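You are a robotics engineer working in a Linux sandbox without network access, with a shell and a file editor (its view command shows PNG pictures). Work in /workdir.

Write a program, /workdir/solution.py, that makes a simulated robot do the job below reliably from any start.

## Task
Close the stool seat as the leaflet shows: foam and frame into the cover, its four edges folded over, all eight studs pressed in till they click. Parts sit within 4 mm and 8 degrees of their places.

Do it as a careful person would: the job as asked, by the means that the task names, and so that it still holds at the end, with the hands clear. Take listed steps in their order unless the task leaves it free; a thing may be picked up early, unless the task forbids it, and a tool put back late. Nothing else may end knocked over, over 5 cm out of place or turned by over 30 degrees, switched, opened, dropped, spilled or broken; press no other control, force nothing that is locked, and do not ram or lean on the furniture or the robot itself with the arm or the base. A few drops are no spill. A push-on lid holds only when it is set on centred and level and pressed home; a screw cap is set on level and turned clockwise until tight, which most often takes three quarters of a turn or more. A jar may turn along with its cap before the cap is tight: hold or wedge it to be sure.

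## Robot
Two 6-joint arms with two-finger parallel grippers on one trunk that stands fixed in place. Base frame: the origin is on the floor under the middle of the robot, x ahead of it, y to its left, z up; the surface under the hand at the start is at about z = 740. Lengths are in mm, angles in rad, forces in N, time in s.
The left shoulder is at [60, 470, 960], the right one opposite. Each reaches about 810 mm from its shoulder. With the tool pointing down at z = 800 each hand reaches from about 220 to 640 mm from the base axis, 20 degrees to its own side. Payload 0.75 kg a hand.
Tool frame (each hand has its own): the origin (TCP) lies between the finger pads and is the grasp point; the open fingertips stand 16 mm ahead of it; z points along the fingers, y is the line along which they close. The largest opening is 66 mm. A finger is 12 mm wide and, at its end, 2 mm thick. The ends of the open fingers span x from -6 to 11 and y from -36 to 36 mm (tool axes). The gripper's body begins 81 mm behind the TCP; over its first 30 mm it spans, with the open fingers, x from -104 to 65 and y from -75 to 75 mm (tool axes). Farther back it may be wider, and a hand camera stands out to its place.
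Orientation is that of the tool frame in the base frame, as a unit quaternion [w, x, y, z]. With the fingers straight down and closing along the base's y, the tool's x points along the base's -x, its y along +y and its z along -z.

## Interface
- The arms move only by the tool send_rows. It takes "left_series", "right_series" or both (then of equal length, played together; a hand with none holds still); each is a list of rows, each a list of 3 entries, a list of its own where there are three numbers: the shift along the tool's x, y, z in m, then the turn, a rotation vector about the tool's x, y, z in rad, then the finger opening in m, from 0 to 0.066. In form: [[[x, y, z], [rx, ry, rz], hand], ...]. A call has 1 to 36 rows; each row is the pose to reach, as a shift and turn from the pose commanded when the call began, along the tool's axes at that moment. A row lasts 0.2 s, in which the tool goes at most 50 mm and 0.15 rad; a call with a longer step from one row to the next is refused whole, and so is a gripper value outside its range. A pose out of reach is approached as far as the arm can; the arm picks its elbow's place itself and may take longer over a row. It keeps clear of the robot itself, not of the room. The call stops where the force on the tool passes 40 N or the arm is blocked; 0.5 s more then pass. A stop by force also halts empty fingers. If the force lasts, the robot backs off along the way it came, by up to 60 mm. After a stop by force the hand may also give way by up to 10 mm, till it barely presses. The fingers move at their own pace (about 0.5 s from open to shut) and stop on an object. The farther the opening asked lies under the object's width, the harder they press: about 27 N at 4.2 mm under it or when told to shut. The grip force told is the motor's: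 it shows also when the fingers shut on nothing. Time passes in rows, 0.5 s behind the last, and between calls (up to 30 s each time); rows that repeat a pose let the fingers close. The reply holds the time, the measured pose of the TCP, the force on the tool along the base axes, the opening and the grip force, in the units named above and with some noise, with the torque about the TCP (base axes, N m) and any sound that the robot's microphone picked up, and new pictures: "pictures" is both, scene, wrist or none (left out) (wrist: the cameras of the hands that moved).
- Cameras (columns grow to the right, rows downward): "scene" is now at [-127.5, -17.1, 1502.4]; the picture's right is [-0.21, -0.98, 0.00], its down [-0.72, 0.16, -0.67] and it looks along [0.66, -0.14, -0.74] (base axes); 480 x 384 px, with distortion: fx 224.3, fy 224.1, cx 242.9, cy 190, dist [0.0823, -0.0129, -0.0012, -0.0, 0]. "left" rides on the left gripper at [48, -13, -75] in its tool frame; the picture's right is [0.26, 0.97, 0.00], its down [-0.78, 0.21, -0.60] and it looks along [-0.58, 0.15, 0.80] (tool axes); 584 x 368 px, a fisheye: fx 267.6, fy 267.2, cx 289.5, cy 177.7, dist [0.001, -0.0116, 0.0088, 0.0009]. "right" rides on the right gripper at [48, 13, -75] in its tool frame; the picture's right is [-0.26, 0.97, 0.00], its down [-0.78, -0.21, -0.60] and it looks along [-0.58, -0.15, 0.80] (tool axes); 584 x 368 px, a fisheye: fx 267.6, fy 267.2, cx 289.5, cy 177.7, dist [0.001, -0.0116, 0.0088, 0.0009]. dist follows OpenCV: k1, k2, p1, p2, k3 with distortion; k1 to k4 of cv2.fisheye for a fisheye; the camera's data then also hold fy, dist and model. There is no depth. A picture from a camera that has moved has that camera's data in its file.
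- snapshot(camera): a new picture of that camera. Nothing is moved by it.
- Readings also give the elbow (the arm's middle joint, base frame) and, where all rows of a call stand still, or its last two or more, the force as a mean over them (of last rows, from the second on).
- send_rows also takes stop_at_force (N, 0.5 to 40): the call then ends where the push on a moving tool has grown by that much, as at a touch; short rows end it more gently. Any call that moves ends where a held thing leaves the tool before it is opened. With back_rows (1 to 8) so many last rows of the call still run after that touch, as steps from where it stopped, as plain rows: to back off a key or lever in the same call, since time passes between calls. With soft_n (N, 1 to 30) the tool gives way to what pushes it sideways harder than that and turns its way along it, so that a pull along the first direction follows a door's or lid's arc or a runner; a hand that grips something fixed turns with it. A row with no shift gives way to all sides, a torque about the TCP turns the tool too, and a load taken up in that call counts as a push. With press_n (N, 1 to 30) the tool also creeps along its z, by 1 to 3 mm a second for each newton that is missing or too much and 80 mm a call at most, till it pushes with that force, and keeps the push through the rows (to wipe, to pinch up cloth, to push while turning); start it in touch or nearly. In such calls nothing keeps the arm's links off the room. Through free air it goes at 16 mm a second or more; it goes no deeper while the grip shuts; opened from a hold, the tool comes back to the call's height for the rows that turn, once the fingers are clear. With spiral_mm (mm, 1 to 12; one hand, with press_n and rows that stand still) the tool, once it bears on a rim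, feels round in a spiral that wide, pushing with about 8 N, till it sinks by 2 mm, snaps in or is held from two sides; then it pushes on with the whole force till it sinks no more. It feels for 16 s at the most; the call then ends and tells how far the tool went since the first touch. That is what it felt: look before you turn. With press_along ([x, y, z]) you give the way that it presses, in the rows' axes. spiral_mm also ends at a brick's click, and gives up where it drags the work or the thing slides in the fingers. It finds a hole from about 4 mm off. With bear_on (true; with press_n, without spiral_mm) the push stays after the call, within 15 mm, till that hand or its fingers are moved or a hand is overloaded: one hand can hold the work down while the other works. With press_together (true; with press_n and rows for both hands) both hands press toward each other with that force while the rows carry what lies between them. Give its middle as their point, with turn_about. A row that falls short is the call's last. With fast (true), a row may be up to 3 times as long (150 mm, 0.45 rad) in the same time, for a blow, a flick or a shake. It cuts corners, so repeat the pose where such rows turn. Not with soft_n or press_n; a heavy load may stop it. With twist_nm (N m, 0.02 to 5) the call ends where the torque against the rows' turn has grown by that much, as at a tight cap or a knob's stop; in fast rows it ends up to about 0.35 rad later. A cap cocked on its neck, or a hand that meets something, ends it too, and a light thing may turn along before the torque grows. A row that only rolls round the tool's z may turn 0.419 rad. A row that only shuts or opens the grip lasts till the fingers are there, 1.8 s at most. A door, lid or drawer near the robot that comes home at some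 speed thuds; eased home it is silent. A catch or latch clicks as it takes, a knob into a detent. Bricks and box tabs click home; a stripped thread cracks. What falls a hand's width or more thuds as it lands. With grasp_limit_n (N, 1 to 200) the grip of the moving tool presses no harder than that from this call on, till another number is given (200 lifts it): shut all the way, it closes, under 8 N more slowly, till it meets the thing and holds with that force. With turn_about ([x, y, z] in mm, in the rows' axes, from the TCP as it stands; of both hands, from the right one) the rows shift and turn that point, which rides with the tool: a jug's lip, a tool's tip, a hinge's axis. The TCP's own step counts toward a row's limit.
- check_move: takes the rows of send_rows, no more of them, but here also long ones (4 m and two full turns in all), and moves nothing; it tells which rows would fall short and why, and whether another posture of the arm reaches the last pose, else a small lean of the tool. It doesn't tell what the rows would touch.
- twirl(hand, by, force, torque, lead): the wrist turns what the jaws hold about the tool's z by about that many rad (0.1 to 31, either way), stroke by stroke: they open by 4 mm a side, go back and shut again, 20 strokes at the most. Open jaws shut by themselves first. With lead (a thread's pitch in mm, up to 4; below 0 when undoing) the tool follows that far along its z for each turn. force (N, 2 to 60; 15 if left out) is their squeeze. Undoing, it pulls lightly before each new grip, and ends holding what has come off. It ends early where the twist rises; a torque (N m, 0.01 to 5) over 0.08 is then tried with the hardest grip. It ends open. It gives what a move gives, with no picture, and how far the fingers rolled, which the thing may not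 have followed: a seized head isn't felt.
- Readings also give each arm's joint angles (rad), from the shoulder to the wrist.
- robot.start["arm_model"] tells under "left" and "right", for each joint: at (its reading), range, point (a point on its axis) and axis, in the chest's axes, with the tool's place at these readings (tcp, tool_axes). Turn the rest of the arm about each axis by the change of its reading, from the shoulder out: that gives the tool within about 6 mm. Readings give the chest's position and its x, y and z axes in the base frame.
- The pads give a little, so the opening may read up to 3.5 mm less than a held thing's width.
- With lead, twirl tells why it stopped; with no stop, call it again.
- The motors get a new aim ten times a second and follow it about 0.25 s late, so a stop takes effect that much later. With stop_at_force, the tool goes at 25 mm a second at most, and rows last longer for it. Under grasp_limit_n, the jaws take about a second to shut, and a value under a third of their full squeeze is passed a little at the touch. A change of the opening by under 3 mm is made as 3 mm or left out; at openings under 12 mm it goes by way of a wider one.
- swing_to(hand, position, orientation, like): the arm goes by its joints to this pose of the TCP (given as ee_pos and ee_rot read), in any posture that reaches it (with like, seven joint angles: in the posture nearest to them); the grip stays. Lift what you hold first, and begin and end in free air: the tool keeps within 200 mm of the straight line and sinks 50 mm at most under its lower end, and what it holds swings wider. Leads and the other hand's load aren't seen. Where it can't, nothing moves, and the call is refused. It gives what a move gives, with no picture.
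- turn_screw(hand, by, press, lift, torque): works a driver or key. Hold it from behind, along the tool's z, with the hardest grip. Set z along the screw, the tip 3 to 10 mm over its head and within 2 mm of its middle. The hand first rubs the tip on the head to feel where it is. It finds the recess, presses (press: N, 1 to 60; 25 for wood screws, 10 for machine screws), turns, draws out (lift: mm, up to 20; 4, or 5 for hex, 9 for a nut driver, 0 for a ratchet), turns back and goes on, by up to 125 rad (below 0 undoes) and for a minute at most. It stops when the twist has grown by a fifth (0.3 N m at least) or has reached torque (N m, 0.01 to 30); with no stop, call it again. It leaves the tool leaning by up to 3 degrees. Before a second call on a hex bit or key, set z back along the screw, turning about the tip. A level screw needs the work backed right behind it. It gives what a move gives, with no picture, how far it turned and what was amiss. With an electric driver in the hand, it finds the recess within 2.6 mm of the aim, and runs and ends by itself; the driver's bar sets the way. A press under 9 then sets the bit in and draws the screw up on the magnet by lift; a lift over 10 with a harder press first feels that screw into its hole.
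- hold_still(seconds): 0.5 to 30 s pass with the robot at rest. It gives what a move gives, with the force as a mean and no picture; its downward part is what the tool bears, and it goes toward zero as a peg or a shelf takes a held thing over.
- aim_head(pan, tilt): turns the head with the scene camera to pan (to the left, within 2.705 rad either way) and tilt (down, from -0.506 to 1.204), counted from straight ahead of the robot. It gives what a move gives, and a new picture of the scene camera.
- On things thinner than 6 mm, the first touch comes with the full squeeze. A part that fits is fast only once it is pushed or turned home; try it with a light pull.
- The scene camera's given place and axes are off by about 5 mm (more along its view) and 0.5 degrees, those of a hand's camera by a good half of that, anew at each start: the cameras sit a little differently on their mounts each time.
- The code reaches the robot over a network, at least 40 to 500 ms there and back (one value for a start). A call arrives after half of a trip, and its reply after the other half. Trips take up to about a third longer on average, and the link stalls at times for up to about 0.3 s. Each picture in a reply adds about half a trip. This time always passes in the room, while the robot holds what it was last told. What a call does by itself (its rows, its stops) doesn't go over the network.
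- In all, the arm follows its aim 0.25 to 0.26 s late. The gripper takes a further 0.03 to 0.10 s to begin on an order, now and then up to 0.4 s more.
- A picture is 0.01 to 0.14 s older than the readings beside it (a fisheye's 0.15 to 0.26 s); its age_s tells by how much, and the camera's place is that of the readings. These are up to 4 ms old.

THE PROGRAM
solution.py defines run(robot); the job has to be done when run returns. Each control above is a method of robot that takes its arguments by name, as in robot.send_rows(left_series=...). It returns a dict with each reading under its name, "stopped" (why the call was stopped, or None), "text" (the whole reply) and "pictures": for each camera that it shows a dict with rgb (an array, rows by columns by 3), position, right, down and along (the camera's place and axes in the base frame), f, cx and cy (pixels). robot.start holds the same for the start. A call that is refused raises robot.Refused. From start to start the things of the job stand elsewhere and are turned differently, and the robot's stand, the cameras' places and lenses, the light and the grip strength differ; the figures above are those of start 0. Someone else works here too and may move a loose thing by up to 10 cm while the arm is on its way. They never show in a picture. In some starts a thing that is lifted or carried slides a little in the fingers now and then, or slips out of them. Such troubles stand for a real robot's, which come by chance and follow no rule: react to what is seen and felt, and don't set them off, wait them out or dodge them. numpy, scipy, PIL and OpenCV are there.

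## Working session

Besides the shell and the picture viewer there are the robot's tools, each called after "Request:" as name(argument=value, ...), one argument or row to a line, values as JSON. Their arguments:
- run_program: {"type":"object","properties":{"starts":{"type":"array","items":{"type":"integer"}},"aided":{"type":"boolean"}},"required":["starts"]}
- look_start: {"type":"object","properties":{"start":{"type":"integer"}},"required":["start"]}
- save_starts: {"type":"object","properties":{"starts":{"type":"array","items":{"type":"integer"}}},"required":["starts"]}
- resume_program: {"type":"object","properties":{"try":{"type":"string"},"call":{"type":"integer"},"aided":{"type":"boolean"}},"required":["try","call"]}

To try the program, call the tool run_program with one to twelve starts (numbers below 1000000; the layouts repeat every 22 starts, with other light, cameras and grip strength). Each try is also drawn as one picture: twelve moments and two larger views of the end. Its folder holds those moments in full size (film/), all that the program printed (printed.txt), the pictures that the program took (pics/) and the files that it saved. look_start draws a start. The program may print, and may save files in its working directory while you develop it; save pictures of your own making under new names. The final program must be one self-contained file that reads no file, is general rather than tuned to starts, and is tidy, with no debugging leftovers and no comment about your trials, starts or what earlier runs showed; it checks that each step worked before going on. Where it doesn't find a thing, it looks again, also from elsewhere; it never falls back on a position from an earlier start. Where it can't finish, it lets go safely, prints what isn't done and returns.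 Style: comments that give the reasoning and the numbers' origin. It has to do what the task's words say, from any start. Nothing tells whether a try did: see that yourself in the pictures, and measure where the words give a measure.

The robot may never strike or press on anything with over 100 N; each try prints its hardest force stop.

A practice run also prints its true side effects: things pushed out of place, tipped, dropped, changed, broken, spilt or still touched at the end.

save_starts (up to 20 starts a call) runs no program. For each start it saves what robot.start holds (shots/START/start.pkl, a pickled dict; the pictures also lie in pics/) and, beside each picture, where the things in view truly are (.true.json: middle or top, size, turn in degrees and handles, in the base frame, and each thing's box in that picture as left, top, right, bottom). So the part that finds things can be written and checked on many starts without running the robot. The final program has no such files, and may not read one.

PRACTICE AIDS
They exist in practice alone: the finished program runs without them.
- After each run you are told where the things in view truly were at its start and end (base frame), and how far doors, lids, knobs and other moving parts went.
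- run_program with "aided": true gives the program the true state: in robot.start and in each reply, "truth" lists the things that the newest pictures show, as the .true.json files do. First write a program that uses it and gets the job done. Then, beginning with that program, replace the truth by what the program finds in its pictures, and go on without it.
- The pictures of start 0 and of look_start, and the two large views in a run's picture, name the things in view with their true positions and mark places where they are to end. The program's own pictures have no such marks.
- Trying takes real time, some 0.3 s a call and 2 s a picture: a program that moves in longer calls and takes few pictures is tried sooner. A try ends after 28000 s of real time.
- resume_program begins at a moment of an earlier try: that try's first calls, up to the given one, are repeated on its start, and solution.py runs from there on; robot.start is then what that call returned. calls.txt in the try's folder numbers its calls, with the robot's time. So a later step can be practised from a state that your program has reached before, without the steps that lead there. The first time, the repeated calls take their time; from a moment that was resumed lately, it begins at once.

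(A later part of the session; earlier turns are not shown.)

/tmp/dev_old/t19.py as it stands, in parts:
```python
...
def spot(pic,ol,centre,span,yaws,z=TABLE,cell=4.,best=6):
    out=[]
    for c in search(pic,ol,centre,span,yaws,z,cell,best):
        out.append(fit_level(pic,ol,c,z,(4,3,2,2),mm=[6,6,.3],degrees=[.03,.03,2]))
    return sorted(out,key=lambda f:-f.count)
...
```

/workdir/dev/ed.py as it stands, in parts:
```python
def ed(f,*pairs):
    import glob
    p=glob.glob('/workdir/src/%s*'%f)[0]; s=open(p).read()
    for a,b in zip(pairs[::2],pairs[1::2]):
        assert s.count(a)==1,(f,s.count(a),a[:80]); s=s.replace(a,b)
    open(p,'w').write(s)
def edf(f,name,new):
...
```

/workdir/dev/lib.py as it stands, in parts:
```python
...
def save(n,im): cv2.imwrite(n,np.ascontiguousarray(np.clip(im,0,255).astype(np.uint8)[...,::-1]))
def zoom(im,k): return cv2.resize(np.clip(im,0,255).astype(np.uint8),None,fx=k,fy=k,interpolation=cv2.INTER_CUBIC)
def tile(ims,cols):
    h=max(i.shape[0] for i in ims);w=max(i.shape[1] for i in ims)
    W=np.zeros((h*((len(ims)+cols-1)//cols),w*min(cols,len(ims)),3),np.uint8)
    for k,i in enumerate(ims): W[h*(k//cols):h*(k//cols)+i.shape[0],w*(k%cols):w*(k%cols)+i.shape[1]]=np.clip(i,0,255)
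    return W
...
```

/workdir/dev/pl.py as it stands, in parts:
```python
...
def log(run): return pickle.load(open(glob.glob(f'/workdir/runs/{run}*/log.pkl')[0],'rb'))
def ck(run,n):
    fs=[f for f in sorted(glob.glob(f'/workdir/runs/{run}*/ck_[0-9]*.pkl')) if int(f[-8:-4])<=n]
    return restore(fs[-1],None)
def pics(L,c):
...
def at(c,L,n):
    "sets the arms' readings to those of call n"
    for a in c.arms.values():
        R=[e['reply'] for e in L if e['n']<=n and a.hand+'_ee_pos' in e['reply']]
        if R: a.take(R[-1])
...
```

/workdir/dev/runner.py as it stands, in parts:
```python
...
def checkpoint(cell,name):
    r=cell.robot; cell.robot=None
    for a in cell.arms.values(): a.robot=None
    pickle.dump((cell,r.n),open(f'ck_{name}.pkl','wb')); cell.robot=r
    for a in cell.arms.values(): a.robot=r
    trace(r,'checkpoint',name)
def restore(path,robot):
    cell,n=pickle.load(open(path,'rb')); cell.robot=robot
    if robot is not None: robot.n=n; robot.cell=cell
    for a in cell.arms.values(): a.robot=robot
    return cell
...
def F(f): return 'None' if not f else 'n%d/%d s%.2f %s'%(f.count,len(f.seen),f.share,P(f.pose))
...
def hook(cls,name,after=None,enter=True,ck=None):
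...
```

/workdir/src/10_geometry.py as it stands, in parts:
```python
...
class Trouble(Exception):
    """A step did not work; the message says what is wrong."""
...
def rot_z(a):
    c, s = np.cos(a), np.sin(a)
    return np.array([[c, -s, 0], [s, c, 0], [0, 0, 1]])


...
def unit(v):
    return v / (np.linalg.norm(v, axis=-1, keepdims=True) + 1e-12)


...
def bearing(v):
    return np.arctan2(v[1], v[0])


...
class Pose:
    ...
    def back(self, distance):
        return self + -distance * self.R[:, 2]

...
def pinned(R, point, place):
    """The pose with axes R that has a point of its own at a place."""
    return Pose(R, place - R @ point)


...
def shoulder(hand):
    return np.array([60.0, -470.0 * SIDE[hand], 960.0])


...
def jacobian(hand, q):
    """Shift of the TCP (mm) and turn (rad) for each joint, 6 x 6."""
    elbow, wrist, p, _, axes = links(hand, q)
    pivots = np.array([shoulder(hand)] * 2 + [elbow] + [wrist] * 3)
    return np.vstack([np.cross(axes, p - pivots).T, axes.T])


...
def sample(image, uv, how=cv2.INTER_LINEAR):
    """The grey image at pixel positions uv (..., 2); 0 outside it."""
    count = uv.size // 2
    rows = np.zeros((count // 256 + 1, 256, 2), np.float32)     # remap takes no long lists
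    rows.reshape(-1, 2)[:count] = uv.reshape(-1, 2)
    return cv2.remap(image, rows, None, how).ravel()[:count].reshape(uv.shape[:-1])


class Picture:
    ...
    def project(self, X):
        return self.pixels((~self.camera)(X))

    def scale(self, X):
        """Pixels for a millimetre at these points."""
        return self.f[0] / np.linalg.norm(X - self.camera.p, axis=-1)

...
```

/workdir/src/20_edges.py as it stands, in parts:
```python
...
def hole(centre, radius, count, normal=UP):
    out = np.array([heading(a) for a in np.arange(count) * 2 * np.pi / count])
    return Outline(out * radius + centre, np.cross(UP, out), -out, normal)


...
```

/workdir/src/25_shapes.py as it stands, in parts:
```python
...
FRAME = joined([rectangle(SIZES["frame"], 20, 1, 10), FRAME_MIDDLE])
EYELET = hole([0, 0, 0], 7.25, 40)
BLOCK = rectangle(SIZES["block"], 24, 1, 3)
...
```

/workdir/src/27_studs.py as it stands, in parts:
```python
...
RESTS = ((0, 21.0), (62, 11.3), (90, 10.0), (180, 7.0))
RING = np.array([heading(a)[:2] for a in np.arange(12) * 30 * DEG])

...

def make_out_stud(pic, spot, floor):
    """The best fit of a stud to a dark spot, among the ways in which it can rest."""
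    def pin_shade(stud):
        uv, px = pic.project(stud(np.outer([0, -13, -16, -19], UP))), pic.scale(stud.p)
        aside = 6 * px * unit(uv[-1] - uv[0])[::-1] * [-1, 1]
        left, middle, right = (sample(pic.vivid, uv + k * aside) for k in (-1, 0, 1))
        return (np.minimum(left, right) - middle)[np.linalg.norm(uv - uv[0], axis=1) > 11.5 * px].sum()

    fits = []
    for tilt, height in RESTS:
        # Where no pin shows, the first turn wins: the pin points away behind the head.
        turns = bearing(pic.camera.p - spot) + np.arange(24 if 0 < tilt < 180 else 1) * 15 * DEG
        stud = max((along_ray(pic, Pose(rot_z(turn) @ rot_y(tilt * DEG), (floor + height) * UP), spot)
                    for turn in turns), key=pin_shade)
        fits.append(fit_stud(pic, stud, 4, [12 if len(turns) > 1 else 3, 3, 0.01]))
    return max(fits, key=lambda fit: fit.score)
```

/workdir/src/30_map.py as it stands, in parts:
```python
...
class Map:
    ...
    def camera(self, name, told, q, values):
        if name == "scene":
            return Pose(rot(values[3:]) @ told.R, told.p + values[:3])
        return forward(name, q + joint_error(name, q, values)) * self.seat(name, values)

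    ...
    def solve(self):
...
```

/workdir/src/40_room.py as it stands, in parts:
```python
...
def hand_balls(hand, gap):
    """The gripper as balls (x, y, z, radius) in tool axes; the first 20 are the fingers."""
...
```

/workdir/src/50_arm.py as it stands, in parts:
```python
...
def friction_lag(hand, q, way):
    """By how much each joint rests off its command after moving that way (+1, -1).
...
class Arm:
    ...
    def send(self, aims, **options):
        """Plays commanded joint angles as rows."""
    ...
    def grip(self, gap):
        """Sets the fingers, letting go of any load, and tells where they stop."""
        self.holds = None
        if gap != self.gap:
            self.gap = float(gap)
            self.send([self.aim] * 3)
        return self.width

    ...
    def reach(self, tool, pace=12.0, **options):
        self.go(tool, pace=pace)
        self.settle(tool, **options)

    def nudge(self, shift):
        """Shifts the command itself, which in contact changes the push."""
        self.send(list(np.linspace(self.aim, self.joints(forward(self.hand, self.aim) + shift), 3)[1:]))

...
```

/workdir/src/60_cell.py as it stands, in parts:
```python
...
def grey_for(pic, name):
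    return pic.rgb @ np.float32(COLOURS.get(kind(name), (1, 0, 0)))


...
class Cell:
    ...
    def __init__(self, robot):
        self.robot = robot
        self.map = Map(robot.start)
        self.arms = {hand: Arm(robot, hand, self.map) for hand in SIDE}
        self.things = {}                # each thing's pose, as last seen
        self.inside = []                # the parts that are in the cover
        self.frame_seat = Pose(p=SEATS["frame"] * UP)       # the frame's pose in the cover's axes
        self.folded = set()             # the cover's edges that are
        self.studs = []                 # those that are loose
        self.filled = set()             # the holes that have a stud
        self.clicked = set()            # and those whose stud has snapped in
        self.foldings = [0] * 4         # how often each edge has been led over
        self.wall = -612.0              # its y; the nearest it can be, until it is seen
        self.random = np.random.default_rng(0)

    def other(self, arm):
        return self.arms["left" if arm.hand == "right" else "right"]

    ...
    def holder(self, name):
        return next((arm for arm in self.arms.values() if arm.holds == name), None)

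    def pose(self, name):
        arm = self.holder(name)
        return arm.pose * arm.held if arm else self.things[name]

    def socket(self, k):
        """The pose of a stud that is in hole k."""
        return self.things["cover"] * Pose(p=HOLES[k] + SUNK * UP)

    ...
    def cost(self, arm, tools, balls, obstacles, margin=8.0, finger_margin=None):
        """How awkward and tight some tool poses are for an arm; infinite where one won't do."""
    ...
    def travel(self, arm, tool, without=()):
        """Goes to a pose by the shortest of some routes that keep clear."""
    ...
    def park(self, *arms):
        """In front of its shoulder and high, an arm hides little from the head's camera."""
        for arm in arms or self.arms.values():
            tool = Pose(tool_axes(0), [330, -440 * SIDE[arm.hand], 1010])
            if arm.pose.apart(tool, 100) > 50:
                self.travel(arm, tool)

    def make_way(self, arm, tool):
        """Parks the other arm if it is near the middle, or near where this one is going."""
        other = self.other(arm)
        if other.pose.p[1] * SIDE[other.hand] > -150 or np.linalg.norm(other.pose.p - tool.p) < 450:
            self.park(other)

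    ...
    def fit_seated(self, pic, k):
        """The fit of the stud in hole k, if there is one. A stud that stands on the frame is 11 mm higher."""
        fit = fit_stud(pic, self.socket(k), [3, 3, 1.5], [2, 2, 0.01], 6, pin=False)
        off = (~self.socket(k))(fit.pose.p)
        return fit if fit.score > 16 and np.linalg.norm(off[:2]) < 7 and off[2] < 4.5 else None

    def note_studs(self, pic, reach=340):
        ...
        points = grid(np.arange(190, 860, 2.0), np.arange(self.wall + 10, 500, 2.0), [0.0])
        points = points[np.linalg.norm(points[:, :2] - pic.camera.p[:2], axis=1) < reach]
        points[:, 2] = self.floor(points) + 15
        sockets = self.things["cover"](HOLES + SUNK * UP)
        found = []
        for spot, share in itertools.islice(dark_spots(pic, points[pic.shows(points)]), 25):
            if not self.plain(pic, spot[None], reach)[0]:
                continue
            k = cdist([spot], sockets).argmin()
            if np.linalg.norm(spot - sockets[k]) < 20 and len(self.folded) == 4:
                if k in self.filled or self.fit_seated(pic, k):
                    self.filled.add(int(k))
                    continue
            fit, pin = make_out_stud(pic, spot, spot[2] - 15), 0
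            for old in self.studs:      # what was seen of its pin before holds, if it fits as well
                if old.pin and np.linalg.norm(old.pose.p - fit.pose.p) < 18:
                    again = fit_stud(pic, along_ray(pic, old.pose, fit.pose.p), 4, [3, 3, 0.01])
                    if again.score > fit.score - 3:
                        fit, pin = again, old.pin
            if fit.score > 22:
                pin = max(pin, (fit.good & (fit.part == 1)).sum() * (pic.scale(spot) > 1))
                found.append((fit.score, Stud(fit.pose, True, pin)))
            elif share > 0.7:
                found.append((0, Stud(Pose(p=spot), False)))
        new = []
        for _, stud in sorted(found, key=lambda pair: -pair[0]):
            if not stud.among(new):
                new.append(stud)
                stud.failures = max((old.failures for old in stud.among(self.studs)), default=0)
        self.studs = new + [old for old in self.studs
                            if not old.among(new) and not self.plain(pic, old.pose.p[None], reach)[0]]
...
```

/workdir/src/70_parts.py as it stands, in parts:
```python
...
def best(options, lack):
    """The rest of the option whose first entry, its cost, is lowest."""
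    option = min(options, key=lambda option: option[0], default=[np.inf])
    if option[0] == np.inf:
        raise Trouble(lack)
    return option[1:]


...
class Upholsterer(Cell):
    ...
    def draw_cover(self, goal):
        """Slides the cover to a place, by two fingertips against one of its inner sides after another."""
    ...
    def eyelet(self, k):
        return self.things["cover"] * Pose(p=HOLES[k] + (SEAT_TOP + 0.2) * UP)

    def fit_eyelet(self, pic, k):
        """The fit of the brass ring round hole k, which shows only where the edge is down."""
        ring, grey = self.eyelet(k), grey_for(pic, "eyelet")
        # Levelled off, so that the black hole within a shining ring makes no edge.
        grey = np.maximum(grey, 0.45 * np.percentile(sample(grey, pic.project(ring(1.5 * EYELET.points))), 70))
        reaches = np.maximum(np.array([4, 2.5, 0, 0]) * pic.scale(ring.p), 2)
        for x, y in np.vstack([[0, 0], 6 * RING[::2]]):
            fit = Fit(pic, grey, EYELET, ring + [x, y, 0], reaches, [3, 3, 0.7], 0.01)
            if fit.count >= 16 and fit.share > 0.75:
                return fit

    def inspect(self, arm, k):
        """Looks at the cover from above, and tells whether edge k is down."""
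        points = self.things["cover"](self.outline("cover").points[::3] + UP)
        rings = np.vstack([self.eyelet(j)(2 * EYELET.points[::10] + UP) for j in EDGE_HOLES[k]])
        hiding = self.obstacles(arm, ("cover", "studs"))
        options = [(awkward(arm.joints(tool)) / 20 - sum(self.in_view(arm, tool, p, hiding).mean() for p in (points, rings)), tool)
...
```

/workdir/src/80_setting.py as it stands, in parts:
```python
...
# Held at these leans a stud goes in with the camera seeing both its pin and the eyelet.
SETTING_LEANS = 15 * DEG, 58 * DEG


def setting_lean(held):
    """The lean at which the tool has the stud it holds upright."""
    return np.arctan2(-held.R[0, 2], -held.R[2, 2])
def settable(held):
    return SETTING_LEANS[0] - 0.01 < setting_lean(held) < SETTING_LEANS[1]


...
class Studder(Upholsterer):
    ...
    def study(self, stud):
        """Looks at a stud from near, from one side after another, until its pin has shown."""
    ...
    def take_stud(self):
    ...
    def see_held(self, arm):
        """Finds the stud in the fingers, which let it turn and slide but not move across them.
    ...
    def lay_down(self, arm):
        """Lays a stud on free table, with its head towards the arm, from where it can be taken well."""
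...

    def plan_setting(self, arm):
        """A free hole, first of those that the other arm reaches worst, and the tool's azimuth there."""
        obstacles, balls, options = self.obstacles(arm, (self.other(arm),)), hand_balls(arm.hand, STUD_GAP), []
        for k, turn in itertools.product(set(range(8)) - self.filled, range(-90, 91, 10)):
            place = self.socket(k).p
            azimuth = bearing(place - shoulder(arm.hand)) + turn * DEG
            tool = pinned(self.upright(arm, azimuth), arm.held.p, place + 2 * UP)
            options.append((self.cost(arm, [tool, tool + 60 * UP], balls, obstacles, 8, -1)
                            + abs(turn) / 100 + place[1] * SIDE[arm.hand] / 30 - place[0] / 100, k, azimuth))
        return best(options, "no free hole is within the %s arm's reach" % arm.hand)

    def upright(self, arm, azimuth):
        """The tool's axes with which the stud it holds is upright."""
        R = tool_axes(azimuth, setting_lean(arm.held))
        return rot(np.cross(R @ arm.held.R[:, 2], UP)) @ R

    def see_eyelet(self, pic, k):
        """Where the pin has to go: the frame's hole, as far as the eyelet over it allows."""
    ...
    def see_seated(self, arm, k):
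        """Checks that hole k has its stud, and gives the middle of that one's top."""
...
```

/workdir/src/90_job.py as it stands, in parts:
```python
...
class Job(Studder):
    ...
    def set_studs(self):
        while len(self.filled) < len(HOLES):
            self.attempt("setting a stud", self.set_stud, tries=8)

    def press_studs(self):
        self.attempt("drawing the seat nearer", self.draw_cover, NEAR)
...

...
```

```bash
cd /workdir; cat dev/runner.py dev/pl.py dev/ed.py dev/lib.py dev/lay.py dev/exp.py; cat solution.py; ls runs | tail -15
```

```text
# dev wrapper: logs all calls, keeps checkpoints; experiments live in /workdir/dev/exp.py
import sys,os,time,traceback,types,functools; sys.path.insert(0,'/workdir/dev')
import lib
from lib import *
TR=[]   # trace lines
class Rec:
    def __init__(s,robot): s.r=robot; s.start=robot.start; s.Refused=robot.Refused; s.log=[]; s.n=0; s.stack=[]; s.truth={}; s.studs=[]; s.cell=None; s.note(robot.start)
    def note(s,r):
        T=[t for t in (r.get('truth') or []) if isinstance(t,dict) and 'name' in t]
        for t in T: s.truth[t['name']]=t
        if T: s.studs=[t for t in T if t['name']=='seat stud']
    def __getattr__(s,name):
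        f=getattr(s.r,name)
        def call(**k):
            r=f(**k); s.n+=1; s.note(r)
            s.log.append(dict(n=s.n,call=name,args=k,reply=r,tag='/'.join(s.stack),aims={h:a.aim.copy() for h,a in s.cell.arms.items()} if s.cell else None))
            if r.get('heard') or r.get('stopped'): trace(s,'!! heard',r.get('heard'),'stopped',r.get('stopped'),'/'.join(s.stack))
            return r
        return call
def trace(r,*a):
    TR.append('%4d '%r.n+'  '*len(r.stack)+' '.join(('%.2f'%x if isinstance(x,(float,np.floating)) else str(x)) for x in a))
def checkpoint(cell,name):
    r=cell.robot; cell.robot=None
    for a in cell.arms.values(): a.robot=None
    pickle.dump((cell,r.n),open(f'ck_{name}.pkl','wb')); cell.robot=r
    for a in cell.arms.values(): a.robot=r
    trace(r,'checkpoint',name)
def restore(path,robot):
    cell,n=pickle.load(open(path,'rb')); cell.robot=robot
    if robot is not None: robot.n=n; robot.cell=cell
    for a in cell.arms.values(): a.robot=robot
    return cell
def P(p): return '(%.1f %.1f %.1f y%.1f t%.1f)'%(*p.p,p.yaw/DEG,p.tilt/DEG)
LONG={'cover':'sewn seat cover','foam':'cored foam cushion','frame':'webbed stool frame'}
def T(r,name):
    t=r.truth.get(LONG.get(name,name)); return '' if not t else 'T(%g %g %g y%g t%g)'%(*t['centre'],t['yaw'],t['tilt'])
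def TS(r,p,d=40): return ' '.join('T(%g %g %g t%g)'%(*t['centre'],t['tilt']) for t in r.studs if np.linalg.norm(np.array(t['centre'][:2])-p[:2])<d)
def F(f): return 'None' if not f else 'n%d/%d s%.2f %s'%(f.count,len(f.seen),f.share,P(f.pose))
def short(x):
    if isinstance(x,Arm): return x.hand
    if isinstance(x,Pose): return P(x)
    if isinstance(x,Stud): return 'stud'+P(x.pose)+' sure=%s pin=%d'%(x.sure,x.pin)
    if isinstance(x,(str,int,float,np.integer)): return str(x)
    if isinstance(x,np.ndarray) and x.size<4: return str(x)
    if isinstance(x,Picture): return 'pic:'+x.name
    if isinstance(x,(tuple,list)) and len(x)<4: return '['+', '.join(short(y) for y in x)+']'
    return '.'
def hook(cls,name,after=None,enter=True,ck=None):
    f=getattr(cls,name)
    @functools.wraps(f)
    def g(self,*a,**k):
        r=self.robot
        if not isinstance(r,Rec): return f(self,*a,**k)
        if ck: checkpoint(self,'%04d'%r.n)
        if enter: trace(r,name,*map(short,a))
        r.stack.append(name)
        try: out=f(self,*a,**k)
        except Trouble as e:
            r.stack.pop(); trace(r,'TROUBLE in',name,e) if not getattr(e,'told',0) else 0; e.told=1; raise
        except BaseException: r.stack.pop(); raise
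        r.stack.pop()
        if after and after(self,r,out,*a): trace(r,name,'->',after(self,r,out,*a))
        return out
    setattr(cls,name,g)
def hooks():
    for n in 'put_in fold set_stud press_stud survey'.split(): hook(Job,n,ck=True)
    for n in 'draw_cover make_room clamp take_part watch sweep calibrate seek study take_stud lay_down recover'.split(): hook(Job,n)
    hook(Job,'locate',lambda c,r,o,*a:' '.join(n+P(c.things[n])+T(r,n) for n in a),False)
    hook(Job,'sight',lambda c,r,o,pic,n,*a:n+' '+F(o)+T(r,n)+'',False)
    hook(Job,'fit',lambda c,r,o,pic,n,*a:n+' held '+pic.name+' '+F(o)+str(o.x[6:] if o else '') if c.holder(n) else None,False)
    hook(Job,'see_load',lambda c,r,o,arm,*a:F(o)+T(r,arm.holds)+' rel'+P(~c.things['cover']*c.pose(arm.holds))+' F%s'%arm.force,False)
    hook(Job,'see_room',lambda c,r,o,*a:'wall %.0f '%c.wall+' '.join(n+P(p) for n,p in c.things.items() if 'block' in n or 'leaf' in n),False)
    hook(Job,'note_studs',lambda c,r,o,*a:'%d known; '%len(c.studs)+' '.join('%s(%.0f %.0f %.0f t%.0f p%d)'%('' if s.sure else '?',*s.pose.p,s.pose.tilt/DEG,s.pin) for s in o),False)
    hook(Job,'see_stud',lambda c,r,o,*a:short(o)+TS(r,o.pose.p,18),False)
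    hook(Job,'see_held',lambda c,r,o,arm:'held%s lean %.1f world%s tip%s'%(arm.held.p,setting_lean(arm.held)/DEG,P(arm.pose*arm.held),(arm.pose*arm.held)(PIN_TIP))+TS(r,arm.pose.p,25),False)
    hook(Job,'see_eyelet',lambda c,r,o,*a:str(o),False)
    hook(Job,'see_seated',lambda c,r,o,*a:str(o)+TS(r,o,18),False)
    hook(Job,'inspect',lambda c,r,o,*a:str(c.folded)+' seat'+P(c.frame_seat)+T(r,'frame')+T(r,'foam')+str([(n[:5],t['now']) for n,t in r.truth.items() if 'edge' in n]),False)
    hook(Job,'plan_setting',lambda c,r,o,*a:short(o),False)
    hook(Arm,'grip',lambda a,r,o,g:'%s %s %.1f at %s F%s'%(a.hand,g,o,a.pose(TIP),a.force),False)
    hook(Arm,'push',lambda a,r,o,g:'%s at %s F%s'%(a.hand,a.pose(TIP),a.force),False)
def run(robot):
    r=Rec(robot); ns=dict(globals()); t=time.time(); hooks()
    try:
        exec(compile(open('/workdir/dev/exp.py').read(),'exp.py','exec'),ns); ns['experiment'](r)
    except Trouble as e: print("GAVE UP",e)
    except Exception: traceback.print_exc(limit=-4,file=sys.stdout)
    pickle.dump(r.log,open('log.pkl','wb')); open('trace.txt','w').write('\n'.join(TR)+'\n')
    print('calls',r.n,'pics',sum(len(e['reply'].get('pictures') or {}) for e in r.log),'real %.0f s'%(time.time()-t),'cpu %.0f'%time.process_time())
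import sys; sys.path.insert(0,'/workdir/dev')
from runner import *
def log(run): return pickle.load(open(glob.glob(f'/workdir/runs/{run}*/log.pkl')[0],'rb'))
def ck(run,n):
    fs=[f for f in sorted(glob.glob(f'/workdir/runs/{run}*/ck_[0-9]*.pkl')) if int(f[-8:-4])<=n]
    return restore(fs[-1],None)
def pics(L,c):
    if isinstance(L,str): L=log(L)
    out={}
    for e in L:
        for h,d in (e['reply'].get('pictures') or {}).items():
            p=Picture(h,d)
            if h!='scene':
                if h+'_finger_gap' not in e['reply']: continue
                p.q=read_joints(e['reply'],h); p.gap=e['reply'][h+'_finger_gap']
            p.n=e['n']; p.truth=e['reply'].get('truth'); p.tag=e.get('tag'); p.reply=e['reply']
            if c is not None:
                c.map.correct(p)
                if h!='scene': c.arms[h].mask(p,4)
            out[p.n]=p
    return out
def at(c,L,n):
    "sets the arms' readings to those of call n"
    for a in c.arms.values():
        R=[e['reply'] for e in L if e['n']<=n and a.hand+'_ee_pos' in e['reply']]
        if R: a.take(R[-1])
def sheet(run,ns,out='/workdir/view/a.png',cols=3,k=1):
    ps=pics(run,None); ims=[]
    for n in ns:
        im=zoom(ps[n].rgb,k); cv2.putText(im,str(n),(3,14),0,.5,(255,255,0)); ims.append(im)
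    save(out,tile(ims,cols))
def draw(pic,fit,k=2):
    im=zoom(pic.rgb,k); uv=pic.pixels(fit.points)
    dots(im,uv[fit.good],k,(0,255,0)); dots(im,uv[fit.seen&~fit.good],k,(255,0,0)); return im
if __name__=='__main__':
    sheet(sys.argv[1],[int(n) for n in sys.argv[4:]],cols=int(sys.argv[2]),k=float(sys.argv[3]))
def ed(f,*pairs):
    import glob
    p=glob.glob('/workdir/src/%s*'%f)[0]; s=open(p).read()
    for a,b in zip(pairs[::2],pairs[1::2]):
        assert s.count(a)==1,(f,s.count(a),a[:80]); s=s.replace(a,b)
    open(p,'w').write(s)
def edf(f,name,new):
    "replaces a whole def"
    import glob,re
    p=glob.glob('/workdir/src/%s*'%f)[0]; L=open(p).read().split('\n')
    i=[k for k,l in enumerate(L) if re.match(r'\s*def %s\('%name,l)]; assert len(i)==1,(name,i); i=i[0]
    ind=len(L[i])-len(L[i].lstrip()); j=i+1
    while j<len(L) and (not L[j].strip() or len(L[j])-len(L[j].lstrip())>ind): j+=1
    while not L[j-1].strip(): j-=1
    if not new.strip(): 
        while j<len(L) and not L[j].strip() and j<len(L)-2: j+=1
        L[i:j]=[]
    else: L[i:j]=new.strip('\n').split('\n')
    open(p,'w').write('\n'.join(L))
# dev helper: loads the program's parts into one namespace
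import glob,pickle,json,sys
for _f in sorted(glob.glob('/workdir/src/*.py')): exec(compile(open(_f).read(),_f,'exec'))
np.set_printoptions(precision=2,suppress=True,linewidth=170)
def save(n,im): cv2.imwrite(n,np.ascontiguousarray(np.clip(im,0,255).astype(np.uint8)[...,::-1]))
def zoom(im,k): return cv2.resize(np.clip(im,0,255).astype(np.uint8),None,fx=k,fy=k,interpolation=cv2.INTER_CUBIC)
def tile(ims,cols):
    h=max(i.shape[0] for i in ims);w=max(i.shape[1] for i in ims)
    W=np.zeros((h*((len(ims)+cols-1)//cols),w*min(cols,len(ims)),3),np.uint8)
    for k,i in enumerate(ims): W[h*(k//cols):h*(k//cols)+i.shape[0],w*(k%cols):w*(k%cols)+i.shape[1]]=np.clip(i,0,255)
    return W
def dots(im,uv,k,col,r=1):
    for u in np.reshape(uv,(-1,2)):
        if np.abs(u).max()<5000: cv2.circle(im,tuple(int(round(v)) for v in ((u+.5)*k-.5)*16),r*16,col,-1,cv2.LINE_AA,4)
def scatter(x,y,col=None,size=(520,400),title=''):
    x,y=np.asarray(x,float),np.asarray(y,float); im=np.full((size[1],size[0],3),255,np.uint8)
    lo=np.array([x.min(),y.min()]); hi=np.array([x.max(),y.max()])+1e-9
    P=lambda a,b:(int(45+(a-lo[0])/(hi[0]-lo[0])*(size[0]-60)),int(size[1]-25-(b-lo[1])/(hi[1]-lo[1])*(size[1]-45)))
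    for t in np.linspace(0,1,5):
        a,b=lo+t*(hi-lo); cv2.line(im,P(a,lo[1]),P(a,hi[1]),(220,)*3); cv2.line(im,P(lo[0],b),P(hi[0],b),(220,)*3)
        cv2.putText(im,'%.3g'%a,(P(a,0)[0]-15,size[1]-8),0,.4,(0,0,0)); cv2.putText(im,'%.3g'%b,(0,P(0,b)[1]),0,.4,(0,0,0))
    col=np.zeros(len(x)) if col is None else np.asarray(col,float); col=(col-col.min())/(np.ptp(col)+1e-9)
    for a,b,k in zip(x,y,col): cv2.circle(im,P(a,b),2,(int(255*k),0,int(255*(1-k))),-1)
    cv2.putText(im,title,(60,14),0,.5,(0,0,0)); return im
from pl import *
def layout(s):
    th=[]
    for f in glob.glob(f'/workdir/shots/{s}/pics/*.true.json'):
        for t in json.load(open(f))['things']:
            if not any(t['name']==u['name'] and np.allclose(t['centre'],u['centre'],atol=2) for u in th): th.append(t)
    return th
if __name__=='__main__':
  for s in range(20):
    th=layout(s)
    g=lambda n:[t for t in th if t['name']==n]
    print(s,'cov',g('sewn seat cover')[0]['centre'][:2],g('sewn seat cover')[0]['yaw'],'leaf',[(t['centre'][:2],t['yaw']) for t in g('leaflet')],'blk',[(t['centre'][:2],t['yaw']) for t in g('stud block')])
    print('   ',' '.join('(%d %d %d%s)'%(*t['centre'],' t%d'%t['tilt'] if t['tilt'] else '') for t in g('seat stud')))
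def experiment(robot):
    c=restore('/workdir/runs/048_start3/ck_0295.pkl',robot)
    rng=np.random.default_rng(1); PT=np.array([15,0,31.])
    def creep(self,place,share):
        J=jacobian(self.hand,self.q); now=self.pose
        J=J[:3]+np.cross(J[3:].T,now.R@(PT)).T
        step=np.r_[np.linalg.solve(J[:,:3],place-now(PT)),0,0,0]
        way=np.where(np.abs(step)>0.03*DEG,np.sign(step),self.way)
        step*=np.abs(step)>0.03*DEG
        jump=friction_lag(self.hand,self.read,self.way)-friction_lag(self.hand,self.read,way)
        self.way=way; aim=self.aim+step+jump*np.array([share,0.9,share,0,0,0])
        self.send([(self.aim+aim)/2,aim])
    for hand,spots in (('left',[(480,40,-25),(300,80,-8),(350,110,0),(470,-60,-40)]),('right',[(410,-140,92),(466,-105,11),(300,-115,105),(280,-40,60)])):
        a=c.arms[hand]; c.park(c.other(a))
        for x,y,az in spots:
            for share in (0.3,0.6):
                R=tool_axes(az*DEG,30*DEG); E=np.array([x,y,850.])
                c.travel(a,pinned(R,PT,E+[0,0,35]))
                E[:2]+=rng.normal(0,2,2)
                a.go(pinned(R,PT,E+[0,0,9]),pace=6)
                out=[a.pose(PT)-E]
                for h in (7,5,3,1.5,0,-1.5,-3,-5,-8,-12):
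                    creep(a,E+[0,0,min(h,out[-1][2]-0.5)],share); out.append(a.pose(PT)-E)
                trace(robot,hand,x,y,share,'|',' '.join('%.1f@%.0f'%(np.hypot(*o[:2]),o[2]) for o in out),' tilt %.1f'%(np.linalg.norm(rot_vector(a.pose.R@R.T))/DEG))
import sys; sys.path.insert(0,'/workdir/dev')
from runner import run
039_start8
039_start9
040_start3
041_start3
042_start3
043_start3
044_start3
045_start3
046_start3
047_start3
048_start3
049_start3
050_start3
051_start3
052_start3
```

```bash
cd /workdir/dev; cat > t3.py <<'E'
from pl import *
L=log('050'); c=ck('050',472); ps=pics(L,c)
ims=[]
for n,p in ps.items():
    if p.name!='scene' and 'set_stud' in p.tag and 'take_stud' not in p.tag and 'see_held' in p.tag:
        at(c,L,n)
        tip=c.arms[p.name].pose(TIP)
        k=np.argmin([np.linalg.norm(c.eyelet(j).p-tip) for j in range(8)])
        if np.linalg.norm(c.eyelet(k).p-tip)>90: continue
        uv=p.project(c.eyelet(k).p).astype(int)
        im=zoom(p.rgb[max(uv[1]-40,0):uv[1]+40,max(uv[0]-40,0):uv[0]+40],2); cv2.putText(im,'%d k%d'%(n,k),(3,14),0,.5,(255,0,0)); ims.append(im)
print(len(ims))
save('/workdir/view/a.png',tile(ims[:48],8))
E
python3 t3.py
```

```text
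19
```

View /workdir/view/a.png

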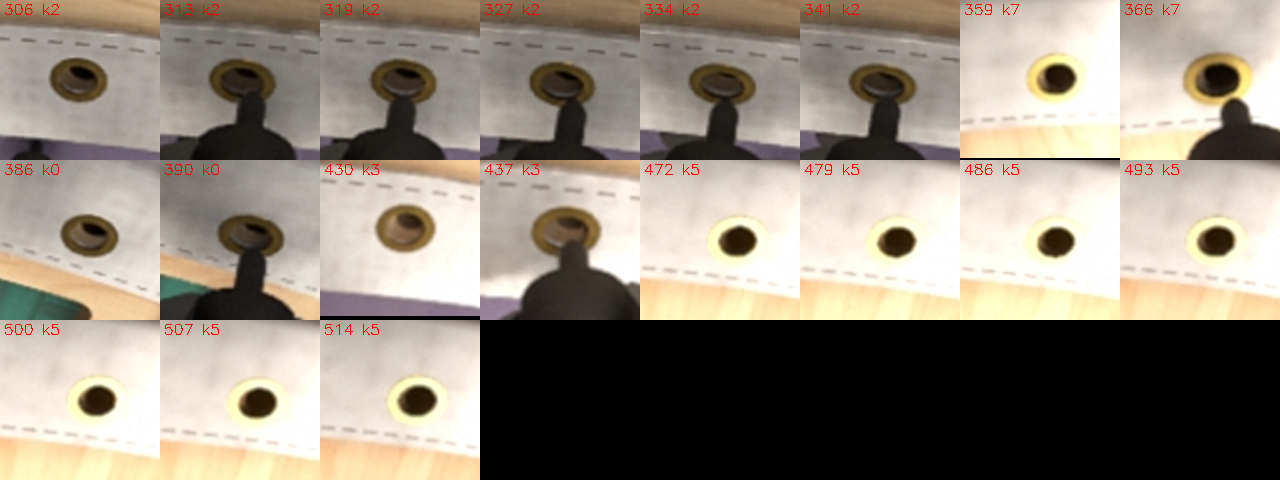

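```bash
cd /workdir/dev; cat > t3.py <<'E'
from pl import *
L=log('050'); c=ck('050',472); ps=pics(L,c)
for n,p in ps.items():
    if p.name!='scene' and 'set_stud' in p.tag and 'take_stud' not in p.tag and 'see_held' in p.tag:
        at(c,L,n)
        tip=c.arms[p.name].pose(TIP)
        k=np.argmin([np.linalg.norm(c.eyelet(j).p-tip) for j in range(8)])
        if np.linalg.norm(c.eyelet(k).p-tip)>90: continue
        f=c.fit_eyelet(p,k); ring=c.eyelet(k)
        s='%d k%d outer %s'%(n,k,F(f))
        reaches = np.maximum(np.array([4, 2.5, 0, 0]) * p.scale(ring.p), 2)
        for r in (4.9,):
            g=Fit(p,p.rgb[...,0],hole([0,0,0],r,32),ring,reaches,[3,3,0.7],0.01)
            s+=' | inner '+F(g)+' glare %.2f'%g.x[6]
        print(s)
E
python3 t3.py
```

```text
306 k2 outer n40/40 s1.00 (501.3 28.7 808.8 y76.9 t0.0) | inner n11/32 s0.34 (503.4 29.7 808.7 y76.9 t0.0) glare -0.42
313 k2 outer n34/40 s0.85 (501.7 29.3 809.2 y76.9 t0.0) | inner n14/32 s0.44 (501.6 26.8 808.7 y76.9 t0.0) glare -0.41
319 k2 outer n35/40 s0.88 (501.7 29.5 809.1 y76.9 t0.0) | inner n14/32 s0.44 (500.1 28.0 808.6 y76.9 t0.0) glare -0.36
327 k2 outer n35/40 s0.88 (502.3 29.1 809.2 y76.9 t0.0) | inner n12/32 s0.38 (501.3 26.9 808.5 y76.9 t0.0) glare -0.11
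334 k2 outer n36/40 s0.90 (502.2 29.4 809.4 y76.9 t0.0) | inner n14/32 s0.44 (500.5 29.5 808.4 y76.9 t0.0) glare 0.22
341 k2 outer n35/40 s0.88 (502.1 29.5 809.4 y76.9 t0.0) | inner n14/32 s0.44 (500.6 28.5 808.3 y76.9 t0.0) glare 0.34
359 k7 outer n40/40 s1.00 (413.3 -142.9 808.6 y76.9 t0.0) | inner n30/32 s0.94 (413.2 -142.2 808.3 y76.9 t0.0) glare 0.54
366 k7 outer n36/40 s0.90 (413.2 -142.8 808.8 y76.9 t0.0) | inner n31/32 s0.97 (413.4 -141.9 808.2 y76.9 t0.0) glare 0.49
386 k0 outer n40/40 s1.00 (301.3 77.1 808.5 y76.9 t0.0) | inner n16/32 s0.50 (302.1 75.8 808.8 y76.9 t0.0) glare -0.96
390 k0 outer n36/40 s0.90 (301.2 77.2 808.4 y76.9 t0.0) | inner n10/32 s0.31 (300.8 75.0 808.5 y76.9 t0.0) glare -0.35
430 k3 outer n40/40 s1.00 (467.8 -106.4 808.7 y76.9 t0.0) | inner n12/32 s0.38 (469.7 -106.5 808.7 y76.9 t0.0) glare -0.56
437 k3 outer n34/40 s0.85 (467.5 -106.3 808.8 y76.9 t0.0) | inner n9/32 s0.28 (468.0 -108.4 808.6 y76.9 t0.0) glare -0.40
472 k5 outer None | inner n32/32 s1.00 (299.9 -116.4 808.2 y76.9 t0.0) glare 0.74
479 k5 outer None | inner n32/32 s1.00 (300.0 -116.1 808.2 y76.9 t0.0) glare 0.73
486 k5 outer None | inner n32/32 s1.00 (300.0 -116.1 808.1 y76.9 t0.0) glare 0.76
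493 k5 outer None | inner n32/32 s1.00 (300.2 -116.2 808.2 y76.9 t0.0) glare 0.64
500 k5 outer None | inner n32/32 s1.00 (299.9 -116.2 808.2 y76.9 t0.0) glare 0.72
507 k5 outer None | inner n32/32 s1.00 (299.7 -116.0 808.2 y76.9 t0.0) glare 0.71
514 k5 outer None | inner n32/32 s1.00 (299.9 -116.5 808.2 y76.9 t0.0) glare 0.58
```

```bash
cd /workdir/dev; cat > e.py <<'E'
from ed import *
ed('50_','''    def nudge(self, shift):''','''    def creep(self, point, place):
        """A small step of a point of the tool, by the three big joints alone.

        The wrist's joints answer small steps with jumps of half a degree. A joint that
        turns back crosses only so much of its friction band as cannot make it overshoot."""
        now, J = self.pose, jacobian(self.hand, self.q)
        J = J[:3] + np.cross(J[3:].T, now.R @ point).T
        step = np.r_[np.linalg.solve(J[:, :3], place - now(point)), 0, 0, 0]
        step *= np.abs(step) > 0.03 * DEG
        before, self.way = self.way, np.where(step != 0, np.sign(step), self.way)
        band = friction_lag(self.hand, self.read, before) - friction_lag(self.hand, self.read, self.way)
        self.send(list(np.linspace(self.aim, self.aim + step + band * [0.5, 0.9, 0.5, 0, 0, 0], 3)[1:]))

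    def nudge(self, shift):''')
ed('25_','EYELET = hole([0, 0, 0], 7.25, 40)','EYELET, EYELET_HOLE = (hole([0, 0, 0], radius, 40) for radius in (7.25, 4.7))')
edf('70_','fit_eyelet','''
    def fit_eyelet(self, pic, k):
        """The fit of the brass ring round hole k, which shows only where the edge is down.

        In the shade its outer rim is the clear one, in the glare its inner one."""
        ring, blue = self.eyelet(k), grey_for(pic, "eyelet")
        # Levelled off, so that the black hole within a shining ring makes no edge.
        blue = np.maximum(blue, 0.45 * np.percentile(sample(blue, pic.project(ring(1.5 * EYELET.points))), 70))
        reaches = np.maximum(np.array([4, 2.5, 0, 0]) * pic.scale(ring.p), 2)
        for grey, rim in (blue, EYELET), (pic.rgb[..., 0], EYELET_HOLE):
            for x, y in np.vstack([[0, 0], 6 * RING[::2]]):
                fit = Fit(pic, grey, rim, ring + [x, y, 0], reaches, [3, 3, 0.7], 0.01)
                # The frame's own hole, 1.3 mm smaller, would pass for a ring with much glare.
                if fit.count >= 16 and fit.share > 0.75 and fit.x[6] < 0.8 * pic.scale(ring.p):
                    return fit
''')
ed('27_','def make_out_stud(pic, spot, floor):','def make_out_stud(pic, spot, floor, rests):','for tilt, height in RESTS:','for tilt, height in rests:',
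 'RING = np','LEANING = ((0, 17.0), (42, 12.0))       # and with its pin in an eyelet, but not in the frame\nRING = np')
ed('60_','''            k = cdist([spot], sockets).argmin()
            if np.linalg.norm(spot - sockets[k]) < 20 and len(self.folded) == 4:
                if k in self.filled or self.fit_seated(pic, k):
                    self.filled.add(int(k))
                    continue
            fit, pin = make_out_stud(pic, spot, spot[2] - 15), 0
''','''            aside = np.linalg.norm(np.cross(sockets - pic.camera.p, unit(spot - pic.camera.p)), axis=1)
            k, at_hole = int(aside.argmin()), aside.min() < 18 and len(self.folded) == 4
            if at_hole and (k in self.filled or self.fit_seated(pic, k)):
                self.filled.add(k)
                continue
            floor = TABLE + SEAT_TOP if at_hole else spot[2] - 15
            fit, pin = make_out_stud(pic, spot, floor, RESTS + LEANING * at_hole), 0
''','''            elif share > 0.7:''','''            elif share > 0.7 and not at_hole:''',
'''        self.foldings = [0] * 4 ''','''        self.settings = [0] * 8         # how often a stud has been brought to each hole
        self.foldings = [0] * 4 ''')
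ed('60_','at_hole = int(aside.argmin()), aside.min() < 18 and len(self.folded) == 4','at_hole = int(aside.argmin()), len(self.folded) == 4 and bool(aside.min() < 18)')
edf('80_','plan_setting','''
    def plan_setting(self, arm):
        """A free hole, first of those that the other arm reaches worst, and the tool's azimuth there.

        A hole that has given trouble is left for later, and then tried from another side."""
        obstacles, balls, options = self.obstacles(arm, (self.other(arm),)), hand_balls(arm.hand, STUD_GAP), []
        for k, turn in itertools.product(set(range(8)) - self.filled, range(-90, 91, 10)):
            place = self.socket(k).p
            azimuth = bearing(place - shoulder(arm.hand)) + turn * DEG
            tool = pinned(self.upright(arm, azimuth), arm.held.p, place + 2 * UP)
            options.append((self.cost(arm, [tool, tool + 60 * UP], balls, obstacles, 8, -1)
                            + abs(turn) / 100 + place[1] * SIDE[arm.hand] / 30 - place[0] / 100
                            + self.settings[k] * self.random.uniform(2, 4), k, azimuth))
        return best(options, "no free hole is within the %s arm's reach" % arm.hand)
''')
edf('80_','set_stud','''
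    def lower(self, arm, hole):
        """Creeps the pin's tip down a line through a hole. Tells whether it went in.

        A pin that meets the frame, 4 mm under the eyelet, pushes that into the foam. It
        then shows only by each step coming out short."""
        tip, short = arm.held(PIN_TIP), 0.0
        self.dbg = []
        for height in (6, 4, 2.5, 1, -0.5, -2, -3.5, -5.5, -7.5, -9.5, -11.5, -13.5):
            now = arm.pose(tip)
            place = np.r_[now[:2] + 0.8 * (hole - now)[:2], np.clip(hole[2] + height, now[2] - 3, now[2] - 0.5)]
            arm.creep(tip, place)
            short += (arm.pose(tip) - place)[2] * (height < -4)
            self.dbg.append(np.r_[arm.pose(tip) - hole, short, arm.force[2]])
            if short > 4:
                return False
        return np.linalg.norm((arm.pose(tip) - hole)[:2]) < 3

    def set_stud(self):
        arm = self.holder("stud") or self.take_stud()
        self.see_held(arm)
        if not settable(arm.held):
            return self.study(self.lay_down(arm))
        try:
            k, azimuth = self.plan_setting(arm)
        except Trouble:
            self.draw_cover(NEAR)
            k, azimuth = self.plan_setting(arm)
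        self.settings[k] += 1

        def over(height):
            """The tool's pose with the pin's tip that high over the eyelet."""
            return pinned(self.upright(arm, azimuth), arm.held(PIN_TIP), eyelet + height * UP)

        eyelet = self.eyelet(k).p
        self.make_way(arm, over(35))
        self.travel(arm, over(35))
        eyelet = self.see_eyelet(self.see_held(arm), k)
        for miss in MISSES:
            arm.go(over(14), pace=6)
            arm.reach(over(8), 4, within=2, point=arm.held(PIN_TIP), lever=20)
            eyelet = self.see_eyelet(self.see_held(arm), k)
            if self.lower(arm, eyelet + rot_z(azimuth) @ [*miss, 0]):
                break
            arm.go(arm.pose + 18 * UP, pace=4, free=False)
        else:
            raise Trouble("a stud does not go into its hole")
        arm.grip(STUD_GAP)
        self.filled.add(k)
        arm.go(arm.pose.back(12) + 4 * UP, arm.pose.back(25) + 20 * UP, pace=6, free=False)
        self.see_seated(arm, k)
''')
ed('80_','''SETTING_LEANS = 15 * DEG, 58 * DEG
''','''SETTING_LEANS = 15 * DEG, 58 * DEG
# Where the pin is tried (along the view, aside): its cone finds the hole from 1.8 mm off, and
# the picture tells distance worst. Glare makes the dark stud look smaller, so 1 mm too far off.
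MISSES = ((1, 0), (-0.8, 0), (2.8, 0), (1, 1.8), (1, -1.8))
''')
E
python3 e.py
python3 - <<'E'
import re
p='/workdir/dev/runner.py'; s=open(p).read()
s=s.replace("    hook(Job,'plan_setting'","    hook(Job,'lower',lambda c,r,o,arm,h:str(o)+' '+' '.join('%.1f@%.1f/%.1f'%(np.hypot(*d[:2]),d[2],d[3]) for d in c.dbg)+' Fz'+str(np.array(c.dbg)[:,4].round().astype(int)),False)\n    hook(Job,'plan_setting'")
s=s.replace("    for a in cell.arms.values(): a.robot=robot\n    return cell","    for a in cell.arms.values(): a.robot=robot\n    if not hasattr(cell,'settings'): cell.settings=[0]*8\n    return cell")
open(p,'w').write(s)
E
cat > exp.py <<'E'
def experiment(robot):
    c=restore('/workdir/runs/048_start3/ck_0295.pkl',robot); c.set_studs(); checkpoint(c,'%04d'%robot.n); c.press_studs(); c.park()
E
python3 -c "import runner"
```

```text
(no output)
```

Request:
resume_program(
  try="048_start3",
  call=295,
  aided=true,
)

```text
start 3: the program ran to its end; ended at 1083 s after 275 calls; force stops 0; side effects: wseat stud4 is still touched; picture: runs/053_start3/film.png
truly, at the start (base frame, mm): sewn seat cover middle [394.0, -57.0, 764.0], turned -101.0 degrees; cored foam cushion middle [360.0, 262.0, 760.0], turned -4.0 degrees; webbed stool frame middle [344.0, -415.0, 750.0], turned -2.0 degrees; seat stud middle [689.0, 220.0, 754.0], turned -39.0 degrees; seat stud middle [613.0, 215.0, 754.0], turned -160.0 degrees; seat stud middle [614.0, 292.0, 754.0], turned -133.0 degrees; seat stud middle [554.0, 158.0, 754.0], turned -42.0 degrees; seat stud middle [692.0, -342.0, 754.0], turned 0.0 degrees; seat stud middle [621.0, -356.0, 754.0], turned -108.0 degrees; seat stud middle [606.0, -290.0, 754.0], turned -31.0 degrees; right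 cover edge middle [365.0, -215.0, 790.0], turned to 132.0 degrees (shut 0.0, open 140.0); notched rail middle [418.0, 785.0, 764.0], turned -90.0 degrees; front cover edge middle [251.0, -30.0, 790.0], turned to 132.0 degrees (shut 0.0, open 140.0); back cover edge middle [537.0, -84.0, 790.0], turned to 132.0 degrees (shut 0.0, open 140.0); long cleat middle [353.0, 872.0, 746.0], turned -90.0 degrees; stud block middle [546.0, -360.0, 752.0], turned -90.0 degrees
truly, at the end (base frame, mm): sewn seat cover middle [358.0, -5.0, 764.0], turned -96.0 degrees; cored foam cushion middle [355.0, -7.0, 764.0], turned -96.0 degrees; webbed stool frame middle [359.0, -6.0, 794.0], turned 84.0 degrees; seat stud middle [264.0, 74.0, 807.0], turned 5.0 degrees; seat stud middle [467.0, 53.0, 807.0], turned 128.0 degrees; seat stud middle [312.0, 116.0, 807.0], turned -67.0 degrees; seat stud middle [428.0, 104.0, 807.0], turned 27.0 degrees; seat stud middle [321.0, -439.0, 996.0], turned -141.0 degrees; seat stud middle [453.0, -86.0, 807.0], turned 64.0 degrees; seat stud middle [405.0, -128.0, 807.0], turned 22.0 degrees; seat stud middle [289.0, -117.0, 807.0], turned 113.0 degrees; stud block middle [546.0, -360.0, 752.0], turned -90.0 degrees; stud block middle [546.0, 300.0, 752.0], turned -90.0 degrees; right cover edge middle [345.0, -133.0, 803.0], turned to -0.0 degrees (shut 0.0, open 140.0); left cover edge middle [370.0, 122.0, 803.0], turned to -0.0 degrees (shut 0.0, open 140.0); notched rail middle [418.0, 785.0, 764.0], turned -90.0 degrees
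truly, parts that move: right cover edge turns from 0 (shut) to 140 (open) degrees: 132 at the start, -0 to 132 on the way, -0 at the end; front cover edge turns from 0 (shut) to 140 (open) degrees: 132 at the start, -0 to 132 on the way, -0 at the end; back cover edge turns from 0 (shut) to 140 (open) degrees: 132 at the start, -0 to 132 on the way, -0 at the end; left cover edge turns from 0 (shut) to 140 (open) degrees: -0 at the start, -0 to -0 on the way, -0 at the end
setting a stud: no free hole is within the right arm's reach
setting a stud: no free hole is within the right arm's reach
setting a stud: no free hole is within the right arm's reach
setting a stud: no free hole is within the right arm's reach
setting a stud: no free hole is within the right arm's reach
setting a stud: no free hole is within the right arm's reach
setting a stud: no free hole is within the right arm's reach
setting a stud: no free hole is within the right arm's reach
GAVE UP setting a stud
calls 570 pics 64 real 383 s cpu 19
```

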